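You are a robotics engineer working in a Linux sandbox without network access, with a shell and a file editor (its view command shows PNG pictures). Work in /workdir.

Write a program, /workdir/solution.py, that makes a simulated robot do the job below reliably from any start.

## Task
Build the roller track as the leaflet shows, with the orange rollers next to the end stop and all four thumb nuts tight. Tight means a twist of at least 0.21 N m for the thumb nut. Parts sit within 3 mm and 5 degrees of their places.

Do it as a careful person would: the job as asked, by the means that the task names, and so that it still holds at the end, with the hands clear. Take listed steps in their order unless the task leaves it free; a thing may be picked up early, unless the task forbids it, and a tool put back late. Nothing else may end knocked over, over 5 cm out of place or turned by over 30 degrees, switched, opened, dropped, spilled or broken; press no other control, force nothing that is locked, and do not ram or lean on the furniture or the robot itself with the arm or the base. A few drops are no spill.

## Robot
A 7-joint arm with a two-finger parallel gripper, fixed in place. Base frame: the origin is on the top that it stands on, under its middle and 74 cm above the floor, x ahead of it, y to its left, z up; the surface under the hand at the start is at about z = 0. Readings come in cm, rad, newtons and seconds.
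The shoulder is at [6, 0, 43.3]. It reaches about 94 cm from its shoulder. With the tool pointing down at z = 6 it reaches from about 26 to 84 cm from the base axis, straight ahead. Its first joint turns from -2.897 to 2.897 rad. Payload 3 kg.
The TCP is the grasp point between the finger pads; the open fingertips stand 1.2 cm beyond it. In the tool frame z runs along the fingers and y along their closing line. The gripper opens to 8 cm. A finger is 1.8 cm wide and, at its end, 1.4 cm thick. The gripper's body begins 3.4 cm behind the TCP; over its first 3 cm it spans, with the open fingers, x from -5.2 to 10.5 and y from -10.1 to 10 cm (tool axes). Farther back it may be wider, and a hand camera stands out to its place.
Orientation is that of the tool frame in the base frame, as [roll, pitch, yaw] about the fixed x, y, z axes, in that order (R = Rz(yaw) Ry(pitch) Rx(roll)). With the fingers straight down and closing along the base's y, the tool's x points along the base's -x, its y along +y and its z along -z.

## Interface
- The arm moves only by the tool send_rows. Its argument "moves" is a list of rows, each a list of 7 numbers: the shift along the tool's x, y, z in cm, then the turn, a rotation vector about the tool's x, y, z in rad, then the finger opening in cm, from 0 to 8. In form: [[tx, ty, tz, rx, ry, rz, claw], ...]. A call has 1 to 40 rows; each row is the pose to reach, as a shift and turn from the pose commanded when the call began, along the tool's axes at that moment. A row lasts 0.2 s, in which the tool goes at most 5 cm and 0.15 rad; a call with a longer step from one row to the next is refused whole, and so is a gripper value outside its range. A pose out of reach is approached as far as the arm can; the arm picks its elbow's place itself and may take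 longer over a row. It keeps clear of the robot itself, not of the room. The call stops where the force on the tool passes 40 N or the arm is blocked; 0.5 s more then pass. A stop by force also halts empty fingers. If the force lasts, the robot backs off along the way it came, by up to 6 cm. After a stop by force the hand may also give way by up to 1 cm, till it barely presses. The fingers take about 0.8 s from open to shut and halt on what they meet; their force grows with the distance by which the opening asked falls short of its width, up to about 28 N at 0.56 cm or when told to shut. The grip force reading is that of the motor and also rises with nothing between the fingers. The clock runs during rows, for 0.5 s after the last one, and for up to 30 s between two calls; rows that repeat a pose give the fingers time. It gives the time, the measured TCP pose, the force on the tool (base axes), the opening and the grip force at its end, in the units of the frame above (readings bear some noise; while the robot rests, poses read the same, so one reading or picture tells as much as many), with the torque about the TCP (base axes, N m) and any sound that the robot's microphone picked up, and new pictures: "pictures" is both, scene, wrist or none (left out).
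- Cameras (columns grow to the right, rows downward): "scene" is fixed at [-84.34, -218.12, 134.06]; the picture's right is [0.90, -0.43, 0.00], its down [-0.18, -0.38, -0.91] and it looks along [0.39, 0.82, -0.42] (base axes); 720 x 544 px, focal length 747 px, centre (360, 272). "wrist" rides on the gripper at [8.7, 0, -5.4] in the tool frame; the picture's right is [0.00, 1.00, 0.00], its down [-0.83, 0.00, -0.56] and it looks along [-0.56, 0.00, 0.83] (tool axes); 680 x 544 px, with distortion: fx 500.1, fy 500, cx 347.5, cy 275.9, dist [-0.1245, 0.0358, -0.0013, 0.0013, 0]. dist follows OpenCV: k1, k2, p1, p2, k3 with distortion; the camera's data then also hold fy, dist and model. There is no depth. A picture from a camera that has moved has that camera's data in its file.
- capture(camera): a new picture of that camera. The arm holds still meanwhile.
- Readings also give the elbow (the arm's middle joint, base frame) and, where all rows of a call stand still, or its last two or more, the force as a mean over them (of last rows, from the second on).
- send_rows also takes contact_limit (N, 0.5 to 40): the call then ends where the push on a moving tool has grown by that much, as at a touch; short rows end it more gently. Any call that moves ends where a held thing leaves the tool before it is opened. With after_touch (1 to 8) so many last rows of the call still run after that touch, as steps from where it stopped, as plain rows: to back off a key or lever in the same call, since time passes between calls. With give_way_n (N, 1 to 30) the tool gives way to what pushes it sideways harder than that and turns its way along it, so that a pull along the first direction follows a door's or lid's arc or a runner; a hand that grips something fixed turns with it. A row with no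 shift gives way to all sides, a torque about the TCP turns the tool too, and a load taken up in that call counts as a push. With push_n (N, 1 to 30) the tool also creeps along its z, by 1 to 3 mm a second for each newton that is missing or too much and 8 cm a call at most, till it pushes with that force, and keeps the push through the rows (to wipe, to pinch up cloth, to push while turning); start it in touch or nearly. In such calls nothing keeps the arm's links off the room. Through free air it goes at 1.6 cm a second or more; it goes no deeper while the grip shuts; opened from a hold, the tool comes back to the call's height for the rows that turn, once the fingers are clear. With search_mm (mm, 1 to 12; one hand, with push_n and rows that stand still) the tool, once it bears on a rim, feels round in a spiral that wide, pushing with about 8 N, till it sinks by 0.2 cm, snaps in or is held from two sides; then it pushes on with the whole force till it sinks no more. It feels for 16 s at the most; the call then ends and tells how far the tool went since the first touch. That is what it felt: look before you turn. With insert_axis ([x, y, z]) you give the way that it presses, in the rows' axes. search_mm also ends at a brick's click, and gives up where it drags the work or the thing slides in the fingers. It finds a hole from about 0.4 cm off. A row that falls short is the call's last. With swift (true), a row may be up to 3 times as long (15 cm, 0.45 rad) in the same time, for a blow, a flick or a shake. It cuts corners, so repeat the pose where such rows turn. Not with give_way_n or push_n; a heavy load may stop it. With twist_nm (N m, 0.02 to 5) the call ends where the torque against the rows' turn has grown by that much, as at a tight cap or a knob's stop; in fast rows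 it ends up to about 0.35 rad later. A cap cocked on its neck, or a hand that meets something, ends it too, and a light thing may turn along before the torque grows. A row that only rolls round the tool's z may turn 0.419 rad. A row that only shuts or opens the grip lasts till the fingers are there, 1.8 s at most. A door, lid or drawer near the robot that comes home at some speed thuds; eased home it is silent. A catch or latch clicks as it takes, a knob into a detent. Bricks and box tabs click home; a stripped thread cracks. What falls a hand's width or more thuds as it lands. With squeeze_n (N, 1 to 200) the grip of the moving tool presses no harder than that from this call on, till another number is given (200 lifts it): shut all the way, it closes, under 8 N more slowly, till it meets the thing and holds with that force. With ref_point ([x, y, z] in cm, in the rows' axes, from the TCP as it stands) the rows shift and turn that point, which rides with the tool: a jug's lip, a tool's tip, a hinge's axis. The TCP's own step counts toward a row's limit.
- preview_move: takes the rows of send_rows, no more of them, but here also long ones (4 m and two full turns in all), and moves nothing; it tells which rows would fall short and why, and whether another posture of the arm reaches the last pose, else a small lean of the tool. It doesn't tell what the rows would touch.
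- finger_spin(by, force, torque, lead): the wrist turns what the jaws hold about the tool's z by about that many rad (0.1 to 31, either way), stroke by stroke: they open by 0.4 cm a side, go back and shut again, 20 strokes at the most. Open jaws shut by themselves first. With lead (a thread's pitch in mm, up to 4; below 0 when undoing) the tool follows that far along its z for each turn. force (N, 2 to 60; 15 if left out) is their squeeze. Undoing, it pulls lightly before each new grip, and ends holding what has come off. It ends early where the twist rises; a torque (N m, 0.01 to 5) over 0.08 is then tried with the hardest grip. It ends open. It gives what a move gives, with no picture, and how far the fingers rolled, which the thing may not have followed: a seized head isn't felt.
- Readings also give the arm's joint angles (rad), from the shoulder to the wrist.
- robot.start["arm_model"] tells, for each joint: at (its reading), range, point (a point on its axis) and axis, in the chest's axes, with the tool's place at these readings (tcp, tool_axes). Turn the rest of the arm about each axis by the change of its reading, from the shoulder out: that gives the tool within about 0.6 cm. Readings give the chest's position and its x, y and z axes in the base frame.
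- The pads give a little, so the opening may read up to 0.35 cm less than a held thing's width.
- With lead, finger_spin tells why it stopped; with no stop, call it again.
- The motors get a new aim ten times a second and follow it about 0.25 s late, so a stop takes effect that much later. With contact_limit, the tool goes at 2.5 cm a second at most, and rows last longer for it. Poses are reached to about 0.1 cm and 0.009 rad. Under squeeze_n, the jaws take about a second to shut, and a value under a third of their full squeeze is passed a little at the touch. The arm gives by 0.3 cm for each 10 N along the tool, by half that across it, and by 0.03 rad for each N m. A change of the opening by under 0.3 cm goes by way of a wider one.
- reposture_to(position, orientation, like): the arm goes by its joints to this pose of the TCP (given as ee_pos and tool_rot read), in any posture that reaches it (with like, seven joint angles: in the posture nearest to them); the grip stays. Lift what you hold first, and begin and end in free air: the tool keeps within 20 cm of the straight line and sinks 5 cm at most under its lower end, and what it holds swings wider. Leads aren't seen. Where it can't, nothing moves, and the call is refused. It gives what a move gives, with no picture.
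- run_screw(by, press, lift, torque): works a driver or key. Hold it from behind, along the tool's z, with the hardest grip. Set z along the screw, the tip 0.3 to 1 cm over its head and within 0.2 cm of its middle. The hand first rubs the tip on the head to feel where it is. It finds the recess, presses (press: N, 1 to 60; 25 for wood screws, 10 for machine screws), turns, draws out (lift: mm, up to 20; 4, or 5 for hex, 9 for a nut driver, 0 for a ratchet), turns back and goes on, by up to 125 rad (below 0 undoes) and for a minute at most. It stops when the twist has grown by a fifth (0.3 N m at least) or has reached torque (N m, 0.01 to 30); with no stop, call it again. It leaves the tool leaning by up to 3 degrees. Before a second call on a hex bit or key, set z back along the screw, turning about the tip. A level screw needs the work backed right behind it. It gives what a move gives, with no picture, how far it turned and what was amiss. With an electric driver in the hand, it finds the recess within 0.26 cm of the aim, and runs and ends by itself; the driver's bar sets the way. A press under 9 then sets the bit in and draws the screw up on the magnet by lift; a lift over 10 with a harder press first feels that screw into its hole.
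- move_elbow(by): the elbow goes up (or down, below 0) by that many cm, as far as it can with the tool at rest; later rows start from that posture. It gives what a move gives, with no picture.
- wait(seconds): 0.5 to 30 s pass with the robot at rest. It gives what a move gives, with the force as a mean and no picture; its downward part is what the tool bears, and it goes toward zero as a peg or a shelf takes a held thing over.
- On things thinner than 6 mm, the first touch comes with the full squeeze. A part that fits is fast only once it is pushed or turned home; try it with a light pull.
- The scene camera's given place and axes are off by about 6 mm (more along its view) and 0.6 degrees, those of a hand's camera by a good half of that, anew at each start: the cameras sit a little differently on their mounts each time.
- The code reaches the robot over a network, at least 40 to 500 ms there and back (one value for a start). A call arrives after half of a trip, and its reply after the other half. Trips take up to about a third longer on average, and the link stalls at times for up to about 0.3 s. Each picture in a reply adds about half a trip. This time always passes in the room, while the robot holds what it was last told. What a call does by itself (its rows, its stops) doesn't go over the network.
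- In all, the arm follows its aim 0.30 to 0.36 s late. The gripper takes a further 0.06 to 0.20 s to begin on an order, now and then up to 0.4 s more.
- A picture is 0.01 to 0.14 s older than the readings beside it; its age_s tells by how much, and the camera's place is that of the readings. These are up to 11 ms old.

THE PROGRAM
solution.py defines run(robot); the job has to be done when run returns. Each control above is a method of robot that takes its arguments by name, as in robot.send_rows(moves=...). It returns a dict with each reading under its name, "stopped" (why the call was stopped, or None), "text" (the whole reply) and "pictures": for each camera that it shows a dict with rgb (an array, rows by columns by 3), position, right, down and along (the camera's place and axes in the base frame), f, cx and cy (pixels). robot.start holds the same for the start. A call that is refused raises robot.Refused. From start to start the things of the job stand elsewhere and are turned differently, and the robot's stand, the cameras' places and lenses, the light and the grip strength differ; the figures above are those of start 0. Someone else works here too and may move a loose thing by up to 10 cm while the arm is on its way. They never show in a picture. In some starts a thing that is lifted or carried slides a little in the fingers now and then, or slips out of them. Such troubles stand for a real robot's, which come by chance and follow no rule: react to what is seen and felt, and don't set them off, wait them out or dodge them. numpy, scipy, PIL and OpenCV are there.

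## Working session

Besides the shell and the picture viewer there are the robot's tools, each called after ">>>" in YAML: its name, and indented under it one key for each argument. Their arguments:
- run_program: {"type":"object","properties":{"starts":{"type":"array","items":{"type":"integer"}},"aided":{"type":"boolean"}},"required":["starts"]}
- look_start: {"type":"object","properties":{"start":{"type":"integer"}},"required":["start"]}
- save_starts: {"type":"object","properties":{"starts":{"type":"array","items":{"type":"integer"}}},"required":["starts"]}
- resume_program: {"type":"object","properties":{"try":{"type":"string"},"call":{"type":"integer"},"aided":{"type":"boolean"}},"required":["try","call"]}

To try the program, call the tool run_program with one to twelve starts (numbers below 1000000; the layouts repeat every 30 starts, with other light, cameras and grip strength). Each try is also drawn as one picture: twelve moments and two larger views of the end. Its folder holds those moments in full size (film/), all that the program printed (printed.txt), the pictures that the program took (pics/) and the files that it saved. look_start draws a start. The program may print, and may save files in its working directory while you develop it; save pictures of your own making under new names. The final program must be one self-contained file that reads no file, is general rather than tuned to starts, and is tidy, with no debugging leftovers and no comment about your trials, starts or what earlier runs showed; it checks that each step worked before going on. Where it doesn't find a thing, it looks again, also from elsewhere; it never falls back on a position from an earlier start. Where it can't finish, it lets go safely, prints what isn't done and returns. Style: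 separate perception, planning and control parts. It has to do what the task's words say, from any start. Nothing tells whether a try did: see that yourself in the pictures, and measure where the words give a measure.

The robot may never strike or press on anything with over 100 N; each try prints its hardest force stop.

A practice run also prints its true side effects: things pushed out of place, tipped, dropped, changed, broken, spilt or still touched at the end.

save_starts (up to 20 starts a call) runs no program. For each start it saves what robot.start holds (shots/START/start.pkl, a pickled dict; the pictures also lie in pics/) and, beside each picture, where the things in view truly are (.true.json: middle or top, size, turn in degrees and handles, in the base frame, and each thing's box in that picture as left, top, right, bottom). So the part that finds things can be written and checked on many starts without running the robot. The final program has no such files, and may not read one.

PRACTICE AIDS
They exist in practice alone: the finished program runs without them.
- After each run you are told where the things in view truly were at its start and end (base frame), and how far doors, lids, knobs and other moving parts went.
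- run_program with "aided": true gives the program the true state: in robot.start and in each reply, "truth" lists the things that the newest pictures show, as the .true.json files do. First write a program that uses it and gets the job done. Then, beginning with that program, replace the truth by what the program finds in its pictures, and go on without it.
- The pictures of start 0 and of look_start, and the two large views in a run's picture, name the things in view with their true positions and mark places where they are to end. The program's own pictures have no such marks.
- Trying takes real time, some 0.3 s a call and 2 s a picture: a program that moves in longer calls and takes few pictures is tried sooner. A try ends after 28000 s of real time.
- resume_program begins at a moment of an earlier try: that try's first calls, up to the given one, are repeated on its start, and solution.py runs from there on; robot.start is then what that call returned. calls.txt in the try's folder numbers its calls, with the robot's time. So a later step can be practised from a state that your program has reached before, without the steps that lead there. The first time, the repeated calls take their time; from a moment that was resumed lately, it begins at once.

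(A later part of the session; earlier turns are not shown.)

```bash
cd /workdir && cat src/20_view.py src/25_find.py
```

```text
# =============================================================================
# Perception: pictures and the fitting of outlines to them
# =============================================================================

FINEST_GRAIN = 26  # pixels to the cm


def camera_pose(picture):
    pose = shift(*picture["position"])
    axes = np.array([picture["right"], picture["down"], picture["along"]]).T
    pose[:3, :3] = Rotation.from_matrix(axes).as_matrix()
    return pose


def sample(image, pixels):
    pixels = np.clip(pixels, -1e4, 1e4).astype(np.float32)
    return cv2.remap(image, pixels[..., 0], pixels[..., 1], cv2.INTER_LINEAR, borderMode=cv2.BORDER_REPLICATE)


def hidden(eye, points, solids, margin=0.0):
    """Which points lie behind one of the boxes, as seen from the eye."""
    result = np.zeros(points.shape[:-1], bool)
    for pose, half, rounding in solids:
        size = half + 0.7 * rounding + margin
        start = (eye - pose[:3, 3]) @ pose[:3, :3]
        rays = (points - eye) @ pose[:3, :3] + 1e-9
        first, second = (-size - start) / rays, (size - start) / rays
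        enter, leave = np.minimum(first, second).max(-1), np.maximum(first, second).min(-1)
        result |= (enter < leave) & (enter < 1) & (leave > 0)
    return result


@dataclass
class Calibration:
    """Where the robot stands, and how its hand camera is off in place and colour."""
    base: np.ndarray = field(default_factory=lambda: np.eye(4))
    camera: np.ndarray = field(default_factory=lambda: np.eye(4))
    tool_offset: np.ndarray = field(default_factory=lambda: np.zeros(3))
    cast: np.ndarray = field(default_factory=lambda: np.zeros(2))


class View:
    """A picture of the hand camera, with the reading of the tool that goes with it."""

    def __init__(self, picture, reading, opening, calibration):
        self.rgb = cv2.GaussianBlur(picture["rgb"].astype(np.float32), (0, 0), 0.7)
        self.told, self.reading, self.opening = camera_pose(picture), reading, opening
        self.calibration = calibration
        self.focal = np.array([picture["f"], picture.get("fy", picture["f"])])
        self.centre = np.array([picture["cx"], picture["cy"]])
        self.distortion = np.array(picture.get("dist", np.zeros(5)))
        self._cues = {}

    @property
    def pose(self):
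        return self.calibration.base @ self.told @ self.calibration.camera

    @property
    def tool(self):
        return self.calibration.base @ shift(*self.calibration.tool_offset) @ self.reading

    @property
    def eye(self):
        return self.pose[:3, 3]

    def suited_to(self, place, grain=FINEST_GRAIN):
        """This view, made coarser if the place is so near that edges would look blunt."""
        factor = np.linalg.norm(place - self.eye) * grain / self.focal[0]
        if factor > 0.8:
            return self
        view = copy.copy(self)
        view.rgb = cv2.resize(self.rgb, None, fx=factor, fy=factor, interpolation=cv2.INTER_AREA)
        view.focal, view.centre, view._cues = self.focal * factor, (self.centre + 0.5) * factor - 0.5, {}
        return view

    def project(self, points, pose=None):
        """Pixels of points; those far out of sight land far outside the picture."""
        local = apply(inverse(self.pose if pose is None else pose), points)
        x, y = np.moveaxis(local[..., :2] / np.maximum(local[..., 2:], 1e-3), -1, 0)
        k1, k2, p1, p2, k3 = self.distortion
        square = np.minimum(x * x + y * y, 1.5)
        gain = 1 + square * (k1 + square * (k2 + square * k3))
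        x, y = (x * gain + 2 * p1 * x * y + p2 * (square + 2 * x * x),
                y * gain + 2 * p2 * x * y + p1 * (square + 2 * y * y))
        return np.stack([x, y], -1) * self.focal + self.centre

    def shows(self, points, blockers=(), border=4):
        pixels = self.project(points)
        inside = ((pixels > border) & (pixels < np.array(self.rgb.shape[1::-1]) - 1 - border)).all(-1)
        inside[inside] = ~hidden(self.eye, points[inside], [*placed(self.tool, fingers(self.opening)), *blockers], 0.12)
        return inside

    def covers(self, thing, blockers):
        """The share of a thing that is in sight."""
        return self.shows(apply(thing.pose, thing.kind.outline[::7, :3]), blockers).mean()

    def chroma(self):
        """The logarithms of red over green and of green over blue."""
        logs = np.log(cv2.GaussianBlur(self.rgb, (0, 0), 0.8) + 2)
        return logs[..., :2] - logs[..., 1:]

    def cue(self, name):
        """A picture that is high where things have this colour; 0.3 is a clear contrast."""
        key = (name, *self.calibration.cast)
        if key not in self._cues:
            self._cues = dict(list(self._cues.items())[-3:])
            rg, gb = np.moveaxis(self.chroma() - self.calibration.cast.astype(np.float32), -1, 0)
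            light = np.log(self.rgb.max(-1) + 2)
            tint = np.minimum(np.abs(rg + gb + 0.2), 0.8)
            self._cues[key] = {
                "blue": lambda: np.clip(-rg - gb, 0.0, 0.7),
                "yellow": lambda: np.clip(gb - np.abs(rg), 0.0, 0.9),
                "red": lambda: np.clip(rg - np.abs(gb), 0.1, 1.0),
                "orange": lambda: np.clip(np.minimum(rg, gb), 0.2, 0.7) * 2,
                "steel": lambda: light - 0.6 * tint,
                "black": lambda: -light - 0.8 * tint,
                "seam": lambda: -light,
                "light": lambda: light,
                "grey": lambda: -tint,
                "warm": lambda: rg + gb,
                "any": lambda: 0.7 * np.log(self.rgb + 6),
            }[name]()
        return self._cues[key]

    def edges(self, outline, pose, reach, blockers):
        """Looks across a part's outline for the edges that belong to it.

        Returns the samples that are in sight, their normals in the picture,
        the pixels found, and whether there was an edge.
        """
        rows = moved_outline(pose, outline)
        sight = self.eye - rows[:, :3]
        sight /= np.linalg.norm(sight, axis=1, keepdims=True)
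        facing = [np.sum(rows[:, k:k + 3] * sight, 1) for k in (9, 12)]
        keep = np.where(rows[:, 12:15].any(1), (facing[0] > 0) != (facing[1] > 0), facing[0] > 0.2)
        bulges = np.cross(rows[:, 3:6], sight)
        bulges *= np.sign(np.sum(bulges * rows[:, 6:9], 1, keepdims=True)) / (np.linalg.norm(bulges, axis=1, keepdims=True) + 1e-9)
        rows[:, :3] += rows[:, 16:] * bulges
        keep[keep] = self.shows(rows[keep, :3] + 0.4 * sight[keep], blockers)
        rows = rows[keep]
        if not len(rows):
            return rows, np.zeros((0, 2)), np.zeros((0, 2)), np.zeros(0, bool)
        pixels = self.project(rows[:, :3])
        normals = (self.project(rows[:, :3] + 0.01 * rows[:, 3:6]) - pixels)[:, ::-1] * [1, -1]
        normals *= np.sign(np.sum(normals * (self.project(rows[:, :3] + 0.01 * rows[:, 6:9]) - pixels), 1))[:, None]
        normals /= np.linalg.norm(normals, axis=1, keepdims=True) + 1e-12
        lines = pixels[:, None] + np.arange(-reach - 3, reach + 4)[:, None] * normals[:, None]
        offsets = np.arange(-reach, reach + 1)
        drops = np.zeros((len(rows), len(offsets)))
        for index in np.unique(rows[:, 15]):
            chosen = rows[:, 15] == index
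            profiles = sample(self.cue(CUES[int(index)]), lines[chosen])
            drop = ndimage.correlate1d(profiles, np.array([1, 1, 1, 0, -1, -1, -1]) / 3, axis=1)[:, 3:-3]
            drops[chosen] = drop if drop.ndim == 2 else np.linalg.norm(drop, axis=2)
        best = np.argmax(drops * (1 - 0.4 * np.abs(offsets) / reach), 1)
        found = drops[np.arange(len(best)), best] > 0.13
        pixels = pixels + offsets[best, None] * normals
        return moved_outline(inverse(pose), rows), normals, pixels + self._half_way(pixels, normals)[:, None] * normals, found

    def _half_way(self, pixels, normals):
        """How far along the normals the colour is half way between inside and outside."""
        colours = sample(self.rgb, pixels[:, None] + np.arange(-3, 4)[:, None] * normals[:, None])
        contrast = colours[:, :1] - colours[:, -1:]
        shares = np.sum((colours - colours[:, -1:]) * contrast, 2) / (np.sum(contrast ** 2, 2) + 1e-6)
        return np.clip(shares, 0, 1).sum(1) - 3.5


def fit(kind, pose, views, leeway, reach=12, blockers=(), camera_leeway=None):
    """Fits a part's outline to the views, starting from a rough pose.

    leeway tells how far the pose may be off along and about the part's own axes;
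    with camera_leeway the camera's place on its mount is corrected as well.
    The result's support is the share of the outline that lies on an edge; each of its colours counts alike.
    """
    scales = np.r_[leeway, np.zeros(6) if camera_leeway is None else camera_leeway]
    free = np.flatnonzero(scales)
    calibration, values = views[0].calibration, np.zeros(12)
    mount = calibration.camera

    def misses(trial):
        part, camera = pose @ nudge(trial[:6]), mount @ nudge(trial[6:])
        return np.concatenate([
            np.sum((view.project(apply(part, rows[:, :3]), calibration.base @ view.told @ camera) - pixels) * normals, 1)
            for view, (rows, normals, pixels, _) in zip(views, matches)])

    for window in (reach, reach, (reach + 3) // 2, (reach + 8) // 4, 3, 3):
        matches = [view.edges(kind.outline, pose @ nudge(values[:6]), window, blockers) for view in views]
        found = np.concatenate([match[3] for match in matches])
        if found.sum() < 8:
            return Thing(kind, pose, 0.0)
        errors = misses(values)
        slopes = np.array([(misses(values + 1e-4 * np.eye(12)[k]) - errors) / 1e-4 for k in free]).T * scales[free]
        step = np.zeros(len(free))
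        for tolerance in np.geomspace(window, max(0.6, window / 6), 5):
            weights = found / (1 + ((errors + slopes @ step) / tolerance) ** 2) ** 2 / 2
            step = -np.linalg.solve(slopes.T @ (slopes * weights[:, None]) + np.eye(len(free)),
                                    slopes.T @ (weights * errors) + values[free] / scales[free])
        values[free] += step * scales[free]
        calibration.camera = mount @ nudge(values[6:])
    hits = found & (np.abs(misses(values)) < 1.8)
    cues = np.concatenate([match[0][:, 15] for match in matches])
    groups = [hits[cues == cue] for cue in np.unique(cues)]
    support = np.average([group.mean() for group in groups], weights=[min(len(group), 15) for group in groups])
    return Thing(kind, pose @ nudge(values[:6]), float(support))


def best_fit(kind, pose, steps, views, leeway, reach, blockers):
    """The best of the fits that start from a rough pose, and from a few steps away from it."""
    rough = Thing(kind, pose, 0.0)
    views = [view for view in views if view.covers(rough, blockers) > 0.08]
    best = fit(kind, pose, views, leeway, reach, blockers) if views else rough
    for step in steps:
        if views and best.support < 0.83:
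            other = fit(kind, pose @ nudge(step), views, leeway, reach, blockers)
            best = other if other.support > best.support + 0.04 else best
    return best


def either_way(axis, amount):
    return [side * amount * np.eye(6)[axis] for side in (-1, 1)]


class Plan:
    """The views of a level surface, merged into a map."""

    def __init__(self, views, xs, ys, height, cell=0.3, blockers=()):
        self.origin, self.cell, self.height = np.array([xs[0], ys[0]]), cell, height
        x, y = np.meshgrid(np.arange(*xs, cell), np.arange(*ys, cell))
        points = np.dstack([x, y, np.full_like(x, height)])
        self.layers = []
        for view in views:
            steepness = (view.eye[2] - height) / np.linalg.norm(view.eye - points, axis=2)
            self.layers.append((view, view.project(points), view.shows(points, blockers) * steepness ** 10))
        self.seen = sum(weight for _, _, weight in self.layers) > 0

    def image(self, cue):
        total = sum(sample(view.cue(cue), pixels) * weight for view, pixels, weight in self.layers)
        return (total / (sum(weight for _, _, weight in self.layers) + 1e-12)).astype(np.float32)

    def search(self, cue, shape, radius, yaws, contrast, count):
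        """Level poses where a shape stands out from what lies round it, the clearest first.

        shape(x, y) gives a mask of the part and masks of its surroundings.
        """
        image, seen = self.image(cue), self.seen.astype(np.float32)
        steps = np.arange(-int(radius / self.cell), int(radius / self.cell) + 1) * self.cell
        x, y = np.meshgrid(steps, steps)
        best, best_yaw = np.full(image.shape, -1.0), np.zeros(image.shape)
        for yaw in yaws:
            means, shares = [], []
            for mask in shape(x * np.cos(yaw) + y * np.sin(yaw), y * np.cos(yaw) - x * np.sin(yaw)):
                kernel = (mask / mask.sum()).astype(np.float32)
                shares.append(cv2.filter2D(seen, -1, kernel, borderType=cv2.BORDER_CONSTANT))
                means.append(cv2.filter2D(image, -1, kernel, borderType=cv2.BORDER_CONSTANT) / (shares[-1] + 1e-4))
            around = np.where(np.array(shares[1:]) > 0.2, means[1:], means[0])
            score = (means[0] - (around.max(0) + around.mean(0)) / 2) * np.clip(shares[0] * 2 - 0.6, 0, 1)
            best_yaw[score > best] = yaw
            best = np.maximum(best, score)
        peaks = np.argwhere((best == ndimage.maximum_filter(best, int(2.0 / self.cell) | 1)) & (best > contrast))
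        peaks = sorted(peaks, key=lambda peak: -best[tuple(peak)])[:count]
        return [level(*(self.origin + peak[::-1] * self.cell), self.height, best_yaw[tuple(peak)]) for peak in peaks]


# =============================================================================
# Perception: finding the frame and the parts
# =============================================================================

FRAME_CHROMA = np.array([-0.36, -0.34])
CAMERA_LEEWAY = (0.4, 0.4, 0.4, 0.008, 0.008, 0.008)
TABLE_X, TABLE_Y = (-46.0, 22.0), (-58.0, 64.0)


def frame_shape(x, y):
    x, y = np.abs(x), np.abs(y)
    rails = (x > RAIL_INNER) & (x < RAIL_OUTER) & (y < RAIL_LENGTH / 2)
    return [rails | ((x < 7) & (y > 16) & (y < 19)), ((x < 5.5) & (y < 14)) | ((x > 11.5) & (x < 13) & (y < 24)),
            (x > 6) & (x < 11) & (y > 24.5) & (y < 27)]


def strip_shape(length, width, flanks, ends):
    """A strip, the two bands beside it and the two patches past its ends."""
    def shape(x, y):
        beside = [(np.abs(x) < length / 2) & (side * y > flanks[0]) & (side * y < flanks[1]) for side in (-1, 1)]
        beyond = [(np.abs(y) < width / 2) & (side * x > ends[0]) & (side * x < ends[1]) for side in (-1, 1)]
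        return [(np.abs(x) < length / 2) & (np.abs(y) < width / 2), *beside, *beyond]
    return shape


def nut_shape(x, y):
    radius = np.hypot(x, y)
    ring = (radius > 1.9) & (radius < 2.5)
    return [radius < 1.1, *[ring & (way > 1.3) for way in (x, -x, y, -y)]]


def half_turn(step):
    return np.radians(np.arange(-90, 90, step))


def spot_frame(views):
    """The rough pose of the frame in the views' coordinates, or None."""
    plan = Plan(views, (-10, 85), (-75, 75), 3.0, cell=0.5)
    for pose in plan.search("blue", frame_shape, 29, half_turn(3), 0.15, 3):
        yaw = heading(pose) + (np.pi if pose[:2, 0] @ pose[:2, 3] < 0 else 0.0)
        frame = fit(FRAME, level(*pose[:2, 3], 0.0, yaw), views, (1, 1, 0, 0, 0, 0.05), 16)
        if frame.support > 0.25:
            return frame.pose
    return None


def calibrate(views):
    """Moves the origin onto the frame, and corrects the camera's mount and colours by it."""
    calibration = views[0].calibration
    tops = np.array([[side * 9.2, y, RAIL_TOP] for side in (-1, 1) for y in np.linspace(-14, 14, 15)])
    chromas = [sample(view.chroma(), view.project(tops)[None])[0, view.shows(tops)] for view in views]
    calibration.cast = np.median(np.vstack(chromas), 0) - FRAME_CHROMA
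    frame = Thing(FRAME, np.eye(4))
    for reach in (24, 5):
        frame = fit(FRAME, frame.pose, views, (1, 1, 0.1, 0, 0, 0.02), reach, camera_leeway=CAMERA_LEEWAY)
    calibration.base = inverse(frame.pose) @ calibration.base

    # The camera's reported place is the tool's reading plus the mount plus a small fixed offset.
    slopes = np.vstack([np.hstack([view.reading[:3, :3], np.eye(3)]) for view in views] + [0.3 * np.eye(6)[3:]])
    gaps = np.concatenate([view.told[:3, 3] - view.reading[:3, 3] for view in views] + [NOTHING])
    calibration.tool_offset = np.linalg.lstsq(slopes, gaps, rcond=None)[0][3:]
    return frame.support


def slot_end(views):
    """The end of the frame (-1 or 1 along y) that has the deep slot for the stop."""
    def darkness(end):
        across = [[side * 7.8, end * (SLOT + step), RAIL_TOP] for side in (-1, 1) for step in (-1.0, 0.0, 1.0)]
        points = np.array(across).reshape(2, 3, 3)
        lights = np.vstack([sample(view.cue("light"), view.project(points))[view.shows(points).all(1)] for view in views])
        return np.mean(lights @ [0.5, -1.0, 0.5]) if len(lights) else 0.0
    return max((-1, 1), key=darkness)


def distinct(things):
    """The best supported things, without those found twice; in doubt, a part stands upright."""
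    result = []
    for thing in sorted(things, key=lambda thing: 0.05 * bool(thing.kind.fallen_from) - thing.support):
        if all(np.linalg.norm(thing.place - other.place) > 0.8 * max(thing.kind.width, 2.2) for other in result):
            result.append(thing)
    return result


@dataclass(frozen=True)
class Looks:
    """How a kind of part is searched for, and what support a fit needs: new, known, and to be beyond doubt."""
    cues: tuple
    shape: callable
    radius: float
    yaws: np.ndarray
    usual_height: float
    leeway: tuple
    steps: list
    reach: int
    support: tuple


def roller_looks(cue):
    return Looks((cue,), strip_shape(12, 1.4, (1.7, 2.4), (7.3, 8)), 8.2, half_turn(3), 2.35,
                 (0.5, 0.5, 0.08, 0, 0, 0.05), either_way(0, 0.4) + either_way(5, 0.06), 8, (0.52, 0.5, 0.72))


LOOKS = {
    STEEL_ROLLER: roller_looks("steel"),
    ORANGE_ROLLER: roller_looks("orange"),
    STOP: Looks(("red",), strip_shape(15, 1.0, (4.5, 5.5), (10, 12)), 13, half_turn(4), 4.33,
                (1, 1, 0.04, 0.03, 0.004, 0.1), either_way(1, 1.0), 20, (0.65, 0.55, 0.88)),
    BAR: Looks(("yellow",), strip_shape(39, 1.6, (1.9, 2.8), (20.7, 22.5)), 23, half_turn(2), 0.85,
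               (1, 1, 0.05, 0, 0, 0.1), either_way(0, 1.2), 14, (0.68, 0.6, 0.88)),
    # A nut is darker than the table or, where it lies in deep shadow, at least greyer.
    NUT: Looks(("black", "grey"), nut_shape, 2.6, np.zeros(1), 0.75, (0.5, 0.5, 0.05, 0, 0, 0), [], 8, (0.7, 0.55, 0.85)),
    NUT_ON_HEAD: Looks(("black", "grey"), nut_shape, 2.6, np.zeros(1), 0.75, (0.5, 0.5, 0.05, 0, 0, 0), [], 8, (0.7, 0.55, 0.85)),
    NUT_ASLANT: Looks(("black", "grey"), nut_shape, 2.6, np.zeros(1), 1.1, (0.5, 0.5, 0.05, 0, 0, 0.5),
                      [k * np.pi / 3 * np.eye(6)[5] for k in range(1, 6)], 8, (0.7, 0.55, 0.85)),
    NUT_ON_EDGE: Looks(("black", "grey"), strip_shape(1.0, 2.4, (1.9, 2.5), (1.6, 2.2)), 2.6, half_turn(15), 1.3,
                       (0.5, 0.5, 0.05, 0, 0, 0.3), [np.pi * np.eye(6)[5]], 8, (0.7, 0.55, 0.85)),
    FLAT_STOP: Looks(("red",), strip_shape(15, 6, (4.5, 5.5), (9.2, 10.5)), 12, half_turn(4), 0.25,
                     (1, 1, 0.05, 0, 0, 0.1), either_way(1, 1.0), 14, (0.65, 0.55, 0.88)),
    UPENDED_STOP: Looks(("red",), strip_shape(6, 1.0, (4.5, 5.5), (6, 8)), 10, half_turn(6), 8.88,
                        (1, 1, 0.04, 0.02, 0.004, 0.1), either_way(1, 1.0), 20, (0.65, 0.55, 0.88)),
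}
ASKEW = np.array([0, 0, 1.0, 0.1, 0.1, 0])


def is_askew(thing):
    """Whether a part lies tilted, or higher or lower than parts of its kind usually do."""
    return thing.pose[2, 2] < 0.999 or abs(thing.place[2] - LOOKS[thing.kind].usual_height) > 0.3


def is_certain(thing):
    return thing.support > LOOKS[thing.kind].support[2]


def shade(roller, cue, views, percentile=50):
    """The value of a cue along the middle of a roller; -inf if that is out of sight."""
    points = apply(roller.pose, [[x, 0, 0] for x in np.linspace(-5, 5, 11)])
    shades = [value for view in views for value in sample(view.cue(cue), view.project(points)[None])[0, view.shows(points)]]
    return np.percentile(shades, percentile) if shades else -np.inf


def refit(thing, views, blockers, known=True, extra_leeway=0.0):
    """The thing as the views show it near its known pose, or None if it is not there."""
    kind, looks = thing.kind, LOOKS[thing.kind]
    views = [view.suited_to(thing.place) for view in views]
    found = best_fit(kind.from_close_by() if known else kind, thing.pose, looks.steps, views,
                     np.add(looks.leeway, extra_leeway), looks.reach, blockers)
    found.kind = kind
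    if found.support < looks.support[known] or found.pose[2, 2] < 0.7:
        return None
    return None if kind in ROLLERS and (shade(found, "orange", views) > 0.9) != (kind is ORANGE_ROLLER) else found


def find(kind, views, blockers, askew=False):
    """The parts of a kind that lie as they usually do or, if askew, at any height that two views agree on."""
    looks, found = LOOKS[kind], []
    for height in np.arange(kind.height / 2, 8.0, 1.6) if askew else [looks.usual_height]:
        plan = Plan(views, TABLE_X, TABLE_Y, height + 0.3 * kind.height / 2, 0.4 if looks.radius > 9 else 0.25, blockers)
        for cue in looks.cues:
            for spot in plan.search(cue, looks.shape, looks.radius, looks.yaws, 0.15, int(6 + 50 / looks.radius)):
                rough = Thing(kind, level(*spot[:2, 3], height, heading(spot)))
                found.append(refit(rough, views, blockers, False, ASKEW * askew))
    return [thing for thing in found if thing and sum(view.covers(thing, blockers) > 0.3 for view in views) > askew]


def find_on_rollers(kind, rollers, views, blockers):
    """The rollers of a kind that lie in the hollow between two others, which is dark when it is empty."""
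    found = []
    for pair in itertools.combinations(rollers, 2):
        half_gap = distance(*(roller.pose for roller in pair)) / 2
        if half_gap < 1.8 * ROLLER_RADIUS:
            place = (pair[0].place + pair[1].place) / 2 + UP * np.sqrt(4 * ROLLER_RADIUS ** 2 - half_gap ** 2)
            rough = Thing(kind, level(*place, heading(pair[0].pose)))
            bright = kind is ORANGE_ROLLER or (shade(rough, "steel", views, 25)
                                               > max(shade(roller, "steel", views, 25) for roller in pair) - 0.3)
            fitted = refit(rough, views, blockers) if bright else None
            if fitted:
                found.append(Thing(kind, rough.pose @ shift(step_between(rough.pose, fitted.pose)[0]), fitted.support + 0.1))
    return found


def find_held(kind, held, view, blockers):
    """A part's pose in the tool's axes, where it may have slid or tipped between the pads; or None."""
    shape, focus = kind.from_close_by(held), apply(view.tool, [4, 0, 0])
    coarse, fine = view.suited_to(focus), view.suited_to(focus, 55)
    slides = itertools.product((0, -0.6, 0.6), np.arange(-0.5, min(kind.height / 2, 4) + 0.6, 0.5),
                               (0, -0.08, 0.08, -0.18, 0.18), (0, -0.04, 0.04))
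    best, best_score = None, 0.62
    for x, z, pitch, twist in sorted(slides, key=lambda slide: np.abs(slide) @ (2, 1, 8, 50)):
        if kind.upright is NUT and (x or pitch or twist):
            continue
        leeway = (0.08, 0.05, 0.3, 0, 0, 0) if kind.upright is NUT else (0.3, 0.03, 0.3, abs(twist), 0.05, 0.003 + abs(twist))
        rough = fit(shape, view.tool @ shift(x, 0, z) @ turn(0, pitch, twist), [coarse], leeway, 10, blockers)
        if rough.support > 0.6:
            found = fit(shape, rough.pose, [fine], leeway, 5, blockers)
            score = found.support - 0.04 * np.abs(step_between(view.tool, found.pose)) @ (1, 1, 1, 8, 8, 8)
            if score > best_score:
                best, best_score = inverse(view.tool) @ found.pose @ held, score
        if best_score > 0.78:
            break
    if best is not None and kind in (STOP, UPENDED_STOP):
        # Seen edge-on, the plate shows only a large slide for certain; the pads keep it square.
        return held if is_small(step_between(held, best), 0.45, 0.06) else in_hand(np.eye(4), best)
    return best


def find_leaflet(views, blockers):
    """Tries places behind the frame for one where the white sheet ends at both of its sides."""
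    probes = np.array([[share * LEAFLET_RUN, side * (LEAFLET_WIDTH / 2 + step), share * LEAFLET_HEIGHT]
                       for step in (-1.0, 1.0) for side in (-1, 1) for share in np.linspace(0.1, 0.9, 7)])
    poses = np.array([level(x, y, 0.0, yaw) for x in np.arange(RAIL_OUTER - 0.5, 26, 1.2)
                      for y in np.arange(-25, 25, 0.7) for yaw in np.radians(np.arange(-12, 13, 4))])
    points = np.einsum("nab,kb->nka", poses[:, :3, :3], probes) + poses[:, None, :3, 3]
    scores = np.zeros(len(poses))
    for view in views:
        inner, outer = np.split(sample(view.cue("steel"), view.project(points)), 2, axis=1)
        scores += np.sum(np.clip(inner - outer, -0.3, 0.4) * np.logical_and(*np.split(view.shows(points), 2, axis=1)), 1)
    leaflet = best_fit(LEAFLET, poses[scores.argmax()], either_way(5, 0.05), views, (1.5, 1.0, 0.0, 0.0, 0.0, 0.08), 16, blockers)
    return leaflet if leaflet.support > 0.6 else None


def table_ends(views):
    """How far the table's colour is seen to go on at both ends of the track."""
    plan = Plan(views, (-22, 6), (-80, 80), 0.0, cell=0.5)
    warmth = plan.image("warm")
    along = plan.origin[1] + plan.cell * np.arange(len(warmth))
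    usual = np.median(warmth[plan.seen & (np.abs(along) < 45)[:, None]])
    table = np.mean(plan.seen & (np.abs(warmth - usual) < 0.35), 1) > 0.2
    return [side * np.min(side * along[~table & (side * along > 48)], initial=80) for side in (-1, 1)]
```

```bash
cd /workdir && cat src/28_bench.py src/30_kin.py src/35_route.py
```

```text
# =============================================================================
# What is known of the bench
# =============================================================================

DELIVERED_IN = {STEEL_ROLLER: CRADLE, ORANGE_ROLLER: CRADLE, STOP: HOLDER}


def in_frame(place):
    return abs(place[0]) < RAIL_OUTER and abs(place[1]) < RAIL_LENGTH / 2 + 1.5


@dataclass(frozen=True, eq=False)
class Seat:
    """A place for a part: where it ends, and from what height above that it is guided."""
    name: str
    kind: Kind
    pose: np.ndarray
    entry: float
    built_in: bool = True

    def holds(self, pose, slack=1.0):
        """Whether a part of the right kind with this pose sits level on the seat."""
        if not self.built_in:
            return pose[2, 3] < self.pose[2, 3] + 0.6
        step = inverse(self.pose) @ pose
        square = np.linalg.norm(step[2 if self.kind is NUT else 1:3, 0]) < 0.04 * slack
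        return bool(square and np.linalg.norm(step[:3, 3]) < 0.35 * slack)

    def has_caught(self, thing):
        """Whether a loose part already sits on the seat or, being a nut, anywhere on its stud."""
        rise = np.clip(thing.place[2] - self.pose[2, 3], 0, self.entry) if self.kind is NUT else 0.0
        return thing.kind is self.kind and self.holds(raised(thing.pose, -rise))


def seats_in_order(stop_end):
    """The seats in the leaflet's order; stop_end is the end of the frame with the slot."""
    kinds = [STEEL_ROLLER] * 7 + [ORANGE_ROLLER] * 2
    rails = (("far", STUD_ACROSS), ("near", -STUD_ACROSS))
    bar_top = RAIL_TOP + BAR.height
    return [
        *[Seat(f"{kind.name} in notch {number}", kind, level(0, stop_end * along, ROLLER_SEAT), 2.1)
          for number, (kind, along) in enumerate(zip(kinds, NOTCHES), 1)],
        Seat("end stop in its slot", STOP, level(0, stop_end * SLOT, SLOT_FLOOR + STOP.height / 2), RAIL_TOP - SLOT_FLOOR),
        *[Seat(f"guide bar on the {rail} rail", BAR, level(x, 0, RAIL_TOP + BAR.height / 2, np.pi / 2), STUD_TOP - RAIL_TOP)
          for rail, x in rails],
        *[Seat(f"thumb nut on the {side} {rail} stud", NUT, level(x, y, bar_top + NUT_HEIGHT / 2), STUD_TOP - bar_top)
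          for rail, x in rails for side, y in (("left", STUD_ALONG), ("right", -STUD_ALONG))]]


@dataclass
class Bench:
    """What is known to stand where."""
    calibration: Calibration
    surveyed: bool = False
    ends: tuple = (-90.0, 90.0)
    leaflet: Thing = None
    leaflet_home: np.ndarray = None
    leaflet_pushed: bool = False
    delivered: dict = field(default_factory=dict)
    fixtures: list = field(default_factory=list)
    loose: list = field(default_factory=list)
    seats: list = field(default_factory=list)
    built: dict = field(default_factory=dict)
    mistaken: list = field(default_factory=list)
    out_of_reach: list = field(default_factory=list)

    def is_plausible(self, thing):
        """Whether a find is new, rests on something, and lies neither inside a fixture nor where it proved a mistake."""
        known = [*self.loose, *self.built.values(), self.leaflet, *(other for other in self.mistaken if other.kind is thing.kind)]
        fixed, rest = (Space(solids).room([thing.pose], thing.kind.solids)[0]
                       for solids in (FRAME.solids + self.fixtures, self.obstacles()))
        return not (any(map(thing.meets, known)) or (is_askew(thing) and rest > 0.5)
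                    or (thing.kind.upright is NUT and fixed < -0.3))

    def add(self, thing):
        """Notes a loose part; one that stands as it was delivered has a holder under it."""
        self.loose.append(thing)
        if thing.kind in DELIVERED_IN and not is_askew(thing):
            self.fixtures += placed(level(*thing.place[:2], 0.0, heading(thing.pose)), DELIVERED_IN[thing.kind])
            self.delivered.setdefault(thing.kind, thing)

    def open_seats(self):
        return [seat for seat in self.seats if seat not in self.built]

    def missing(self, kind):
        """How many parts of a kind are still needed and have not been found."""
        return sum(seat.kind is kind for seat in self.open_seats()) - len(self.of_kind(kind))

    def of_kind(self, kind):
        return [thing for thing in self.loose if thing.kind.upright is kind]

    def parts(self, without=None):
        things = [*self.loose, *self.built.values(), self.leaflet]
        return [solid for thing in things if thing not in (None, without) for solid in thing.solids]

    def blockers(self, without=None):
        """What may hide a part from the camera."""
        return placed(self.calibration.base, STAND[:1]) + FRAME.solids[:2] + self.parts(without)

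    def _beyond(self, end):
        """The room past an end of the table. Behind the stop's holder, the wrist may reach out a little, high up."""
        if STOP not in self.delivered or self.delivered[STOP].place[1] * end < 0:
            return [span((-90, 90), (end, 3 * end), (0, 120))]
        return [span((-90, 90), (end, 3 * end), (0, 12)), span((-3, 90), (end, 3 * end), (0, 120)),
                span((-90, 90), (1.2 * end, 3 * end), (0, 120))]

    def obstacles(self, without=None):
        """What the arm must keep clear of. Before the survey, that is all the room above the table."""
        around = placed(self.calibration.base, STAND) + [solid for end in self.ends for solid in self._beyond(end)]
        if not self.surveyed:
            return around + [span((-150, 150), (-150, 150), (0, LEAFLET_HEIGHT))]
        table = [span((-150, 150), (-150, 150), (-10, -0.05)), span((33, 90), (-150, 150), (0, 120))]
        return around + table + FRAME.solids + STUDS + self.fixtures + self.parts(without)



# =============================================================================
# Planning: the arm's postures
# =============================================================================

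class Kinematics:
    """Forward and inverse kinematics, for many postures at a time."""

    def __init__(self, start):
        model = start["arm_model"]
        chest = shift(*start["chest position"])
        chest[:3, :3] = np.array(start["chest axes"]).T
        self.rest = np.array(model["at"])
        self.low, self.high = np.array(model["range"]).T
        self.points = apply(chest, model["point"])
        axes = np.array(model["axis"]) @ chest[:3, :3].T
        self.axes = axes / np.linalg.norm(axes, axis=1, keepdims=True)
        self.crosses = np.array([np.cross(np.eye(3), axis) for axis in self.axes])
        tool = shift(*model["tcp"])
        tool[:3, :3] = Rotation.from_matrix(np.array(model["tool_axes"]).T).as_matrix()
        self.tool = chest @ tool
        self.base = np.eye(4)

    def forward(self, joints):
        """Tool poses, and a point on and the direction of each joint's axis."""
        angles = (joints - self.rest)[:, :, None, None]
        turns = np.eye(3) + np.sin(angles) * self.crosses + (1 - np.cos(angles)) * (self.crosses @ self.crosses)
        links = np.tile(np.eye(4), (len(joints), 7, 1, 1))
        links[:, :, :3, :3] = turns
        links[:, :, :3, 3] = self.points - np.einsum("njab,jb->nja", turns, self.points)
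        links[:, 0] = self.base @ links[:, 0]
        for joint in range(1, 7):
            links[:, joint] = links[:, joint - 1] @ links[:, joint]
        points = np.einsum("njab,jb->nja", links[:, :, :3, :3], self.points) + links[:, :, :3, 3]
        return links[:, 6] @ self.tool, points, np.einsum("njab,jb->nja", links[:, :, :3, :3], self.axes)

    def solve(self, goals, joints, rounds=12, tidy=False):
        """Joint angles for the goals, found from those given, and which of them arrive."""
        lever = 30.0
        for count in range(rounds, -1, -1):
            tools, points, axes = self.forward(joints)
            rotations = Rotation.from_matrix(goals[:, :3, :3] @ tools[:, :3, :3].transpose(0, 2, 1))
            errors = np.hstack([(goals[:, :3, 3] - tools[:, :3, 3]) / lever, rotations.as_rotvec()])
            arrived = np.abs(errors).max(1) < 1e-3
            if count == 0 or (arrived.all() and not tidy):
                return joints, arrived
            jacobians = np.concatenate([np.cross(axes, tools[:, None, :3, 3] - points) / lever, axes], 2)
            inverses = jacobians @ np.linalg.inv(jacobians.transpose(0, 2, 1) @ jacobians + 1e-4 * np.eye(6))
            steps = np.einsum("nja,na->nj", inverses, errors)
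            if tidy and count > 5:
                wish = self._comfort_step(joints)
                steps += wish - np.einsum("nja,nka,nk->nj", inverses, jacobians, wish)
            steps /= np.maximum(1.0, np.abs(steps).max(1, keepdims=True) / 0.4)
            joints = np.clip(joints + steps, self.low, self.high)

    def _comfort_step(self, joints):
        """Leads away from the joints' ends and keeps the elbow upright."""
        wish = np.clip(self.low + 0.45 - joints, 0, None) - np.clip(joints - self.high + 0.45, 0, None)
        wish[:, 2] -= 0.3 * joints[:, 2]
        return wish

    def slack(self, joints):
        """How far the tightest joint is from its end."""
        return np.minimum(joints - self.low, self.high - joints).min(-1)

    def is_tidy(self, joints):
        """Whether the elbow is about upright and the wrist not turned over."""
        return abs(joints[2]) < 1.0 and abs(joints[4]) < 1.3

    def postures(self, goal, near):
        """The different postures that reach a pose, the most comfortable first."""
        x, y, _ = apply(inverse(self.base), goal[:3, 3]) - self.points[0]
        seeds = [[np.arctan2(y, x), 0.5, 0.0, 2.2, wrist, 0.5, roll]
                 for wrist in (0.0, -2.3, 2.3) for roll in (-2.8, -0.8, 1.2)]
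        joints, arrived = self.solve(np.tile(goal, (len(seeds) + 1, 1, 1)), np.vstack([near, seeds]), 30, True)
        found = []
        for posture in sorted(joints[arrived & (self.slack(joints) > 0.08)], key=lambda q: self.effort(q, near)):
            if all(np.abs(posture - other).max() > 0.4 for other in found):
                found.append(posture)
        return found

    def effort(self, joints, near):
        return (0.15 * np.abs(joints - near).max() + 0.4 * abs(joints[2]) + 0.1 * abs(joints[4])
                + 4 * max(0.0, 0.35 - self.slack(joints)))

    def follow(self, joints, path):
        """The postures along a path of tool poses, or None if the arm cannot keep to it."""
        result = []
        for goal in path:
            found, arrived = self.solve(goal[None], joints[None])
            if not arrived[0] or self.slack(found[0]) < 0.04 or np.abs(found[0] - joints).max() > 0.35:
                return None
            joints = found[0]
            result.append(joints)
        return np.array(result)

# =============================================================================
# Planning: ways that keep clear of things
# =============================================================================

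TIGHT, ROOMY, WIDE = 0.08, 0.7, 2.2  # clearances: beside a part, on a straight way, on a swing of the joints


def is_direct(tools):
    """Whether a swing keeps near to the straight line between its ends, with the fingers downwards."""
    places = tools[:, :3, 3]
    return (np.linalg.norm(places - np.linspace(places[0], places[-1], len(places)), axis=1).max() < 11
            and places[:, 2].min() > places[[0, -1], 2].min() - 3
            and tools[:, 2, 2].max() < tools[[0, -1], 2, 2].max() + 0.15)


@dataclass
class Leg:
    """A straight move to a pose or, with a posture, a swing of the joints."""
    pose: np.ndarray
    posture: np.ndarray = None


@dataclass
class Route:
    legs: list
    joints: np.ndarray


class Router:
    """Plans moves of the tool, with the solids that ride on it, among obstacles."""

    def __init__(self, kinematics, space, solids, out_of_reach):
        self.kinematics, self.space, self.solids, self.out_of_reach = kinematics, space, solids, out_of_reach

    def shuns(self, poses):
        """Whether one of the poses is close to one that the arm has failed to reach."""
        return any(is_small(step_between(pose, other), 2.5, 0.1) for pose in poses for other in self.out_of_reach)

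    def clear(self, start, corners, margin):
        return self.space.room(along(start, corners), self.solids).min() >= margin

    def can_leave(self, start, corners):
        """Whether a way out keeps clear or, from a place that is too tight already, gets no tighter."""
        return self.clear(start, corners, min(TIGHT, self.space.room([start], self.solids)[0] - 0.02))

    def arm_clear(self, postures):
        """Whether the forearm and the wrist, taken as a row of balls, keep clear."""
        points = self.kinematics.forward(postures[::2])[1]
        balls = [shift(*(share * elbow + (1 - share) * wrist))
                 for elbow, wrist in points[:, [3, 5]] for share in (0.0, 0.25, 0.5)]
        return self.space.room(balls, [box(NOTHING, (14, 14, 14), 7.0)]).min() > 0

    def follow(self, joints, start, corners):
        """The posture after straight moves through some corners, or None if the arm cannot make them."""
        if not corners:
            return joints
        postures = None if self.shuns(corners) else self.kinematics.follow(joints, along(start, corners, 2.5))
        return postures[-1] if postures is not None and self.arm_clear(postures) else None

    def routes(self, joints, start, goal, then=()):
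        """Routes to the goal that leave the arm able to go on through the corners in then, the best first."""
        postures = self.kinematics.postures(goal, joints)
        postures = [posture for posture in postures if self.follow(posture, goal, then) is not None]
        if not postures or self.shuns([goal]) or self.space.room([goal], self.solids)[0] < TIGHT:
            return
        plain = self._plain(joints, start, goal, then)
        if plain and (self.kinematics.is_tidy(plain.joints) or np.abs(plain.joints - joints).max() < 0.3):
            yield plain
            plain = None
        leaving = list(itertools.islice(self._ways_out(joints, start), 2))
        yield from filter(None, (self._steered(leaving, posture, goal) for posture in postures[:4]))
        if plain:
            yield plain

    def route(self, *ends):
        return next(self.routes(*ends), None)

    def _ways(self, start, goal, margin):
        """Lists of corners: up, across, and down again; each way is taken as low as it can be."""
        if self.clear(start, [goal], margin if distance(start, goal) > 2 else TIGHT):
            yield [goal]
        step = step_between(start, goal)
        angle = np.linalg.norm(step[3:])
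        half_turns = [start @ turn(*step[3:] / 2) @ turn(z=extra) for extra in (0, np.pi)[:1 + (abs(step[5]) > 0.4)]]
        middle = (start[:3, 3] + goal[:3, 3]) / 2
        for via_x, via in itertools.product((middle[0], 0.0), half_turns):
            for height in max(start[2, 3], goal[2, 3]) + np.array([0, 1, 2, 3.5, 5, 7, 10, 14, 20, 28]):
                first, last = (raised(pose, height - pose[2, 3]) for pose in (start, goal))
                across = [shift(*([via_x, middle[1], height] - via[:3, 3])) @ via, last]
                if via_x == middle[0] and via is half_turns[0] and angle < 2.8:
                    across = [last]
                if not (self.can_leave(start, [first]) and self.clear(last, [goal], TIGHT)):
                    break
                if self.clear(first, across, margin):
                    yield [first, *across, goal]
                    break

    def _plain(self, joints, start, goal, then):
        """A route of straight moves, on which the arm picks its postures itself."""
        for corners in self._ways(start, goal, ROOMY):
            end = self.follow(joints, start, corners)
            if end is not None and self.follow(end, goal, then) is not None:
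                return Route([Leg(corner) for corner in corners], end)
        return None

    def _ways_out(self, joints, pose):
        """Short ways from a pose into free air, each with the posture after it."""
        for rise, share in ((0, 0), (2, 0), (4, 0), (7, 0), (3, 0.3), (7, 0.3), (12, 0), (12, 0.4), (7, 0.8), (20, 0.4)):
            last = shift(-share * pose[0, 3], -0.3 * share * pose[1, 3], rise) @ pose
            corners = [raised(pose, 3), last] if share else [last]
            if self.space.room([last], self.solids)[0] > WIDE and self.can_leave(pose, corners):
                end = self.follow(joints, pose, corners)
                if end is not None:
                    yield corners, end

    def _steered(self, leaving, posture, goal):
        """A route on which the arm leaves by one of some ways and, swinging in free air, goes over to a posture."""
        arriving = itertools.islice(self._ways_out(posture, goal), 2)
        for (out, first), (back, last) in zip(itertools.cycle(leaving), arriving):
            for corners in self._ways(out[-1], back[-1], WIDE):
                swings = self._swings(first, along(out[-1], corners, 2.5)[::-3][::-1], last)
                if swings:
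                    return Route([*map(Leg, out), *swings, *map(Leg, [*back[:-1], goal])], posture)
        return None

    def _swings(self, first, poses, last):
        """The fewest swings from one posture to another that stop at some of the poses on the way, or None."""
        postures, arrived = self.kinematics.solve(np.array(poses), np.linspace(first, last, len(poses) + 1)[1:], 20)
        usable = arrived & (self.kinematics.slack(postures) > 0.04)
        stops = [Leg(pose, posture) for pose, posture in itertools.compress(zip(poses, postures), usable)
                 if not self.shuns([pose])]
        legs = [Leg(None, first)]
        while legs[-1].pose is not poses[-1]:
            reached = next((k for k in reversed(range(len(stops))) if self._can_swing(legs[-1].posture, stops[k].posture)), None)
            if reached is None:
                return None
            legs.append(stops[reached])
            stops = stops[reached + 1:]
        return legs[1:]

    def _can_swing(self, first, last):
        swing = np.linspace(first, last, 4 + int(14 * np.abs(last - first).max()))
        tools = self.kinematics.forward(swing)[0]
        return is_direct(tools) and self.space.room(tools, self.solids).min() > 0.7 * WIDE and self.arm_clear(swing)
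```

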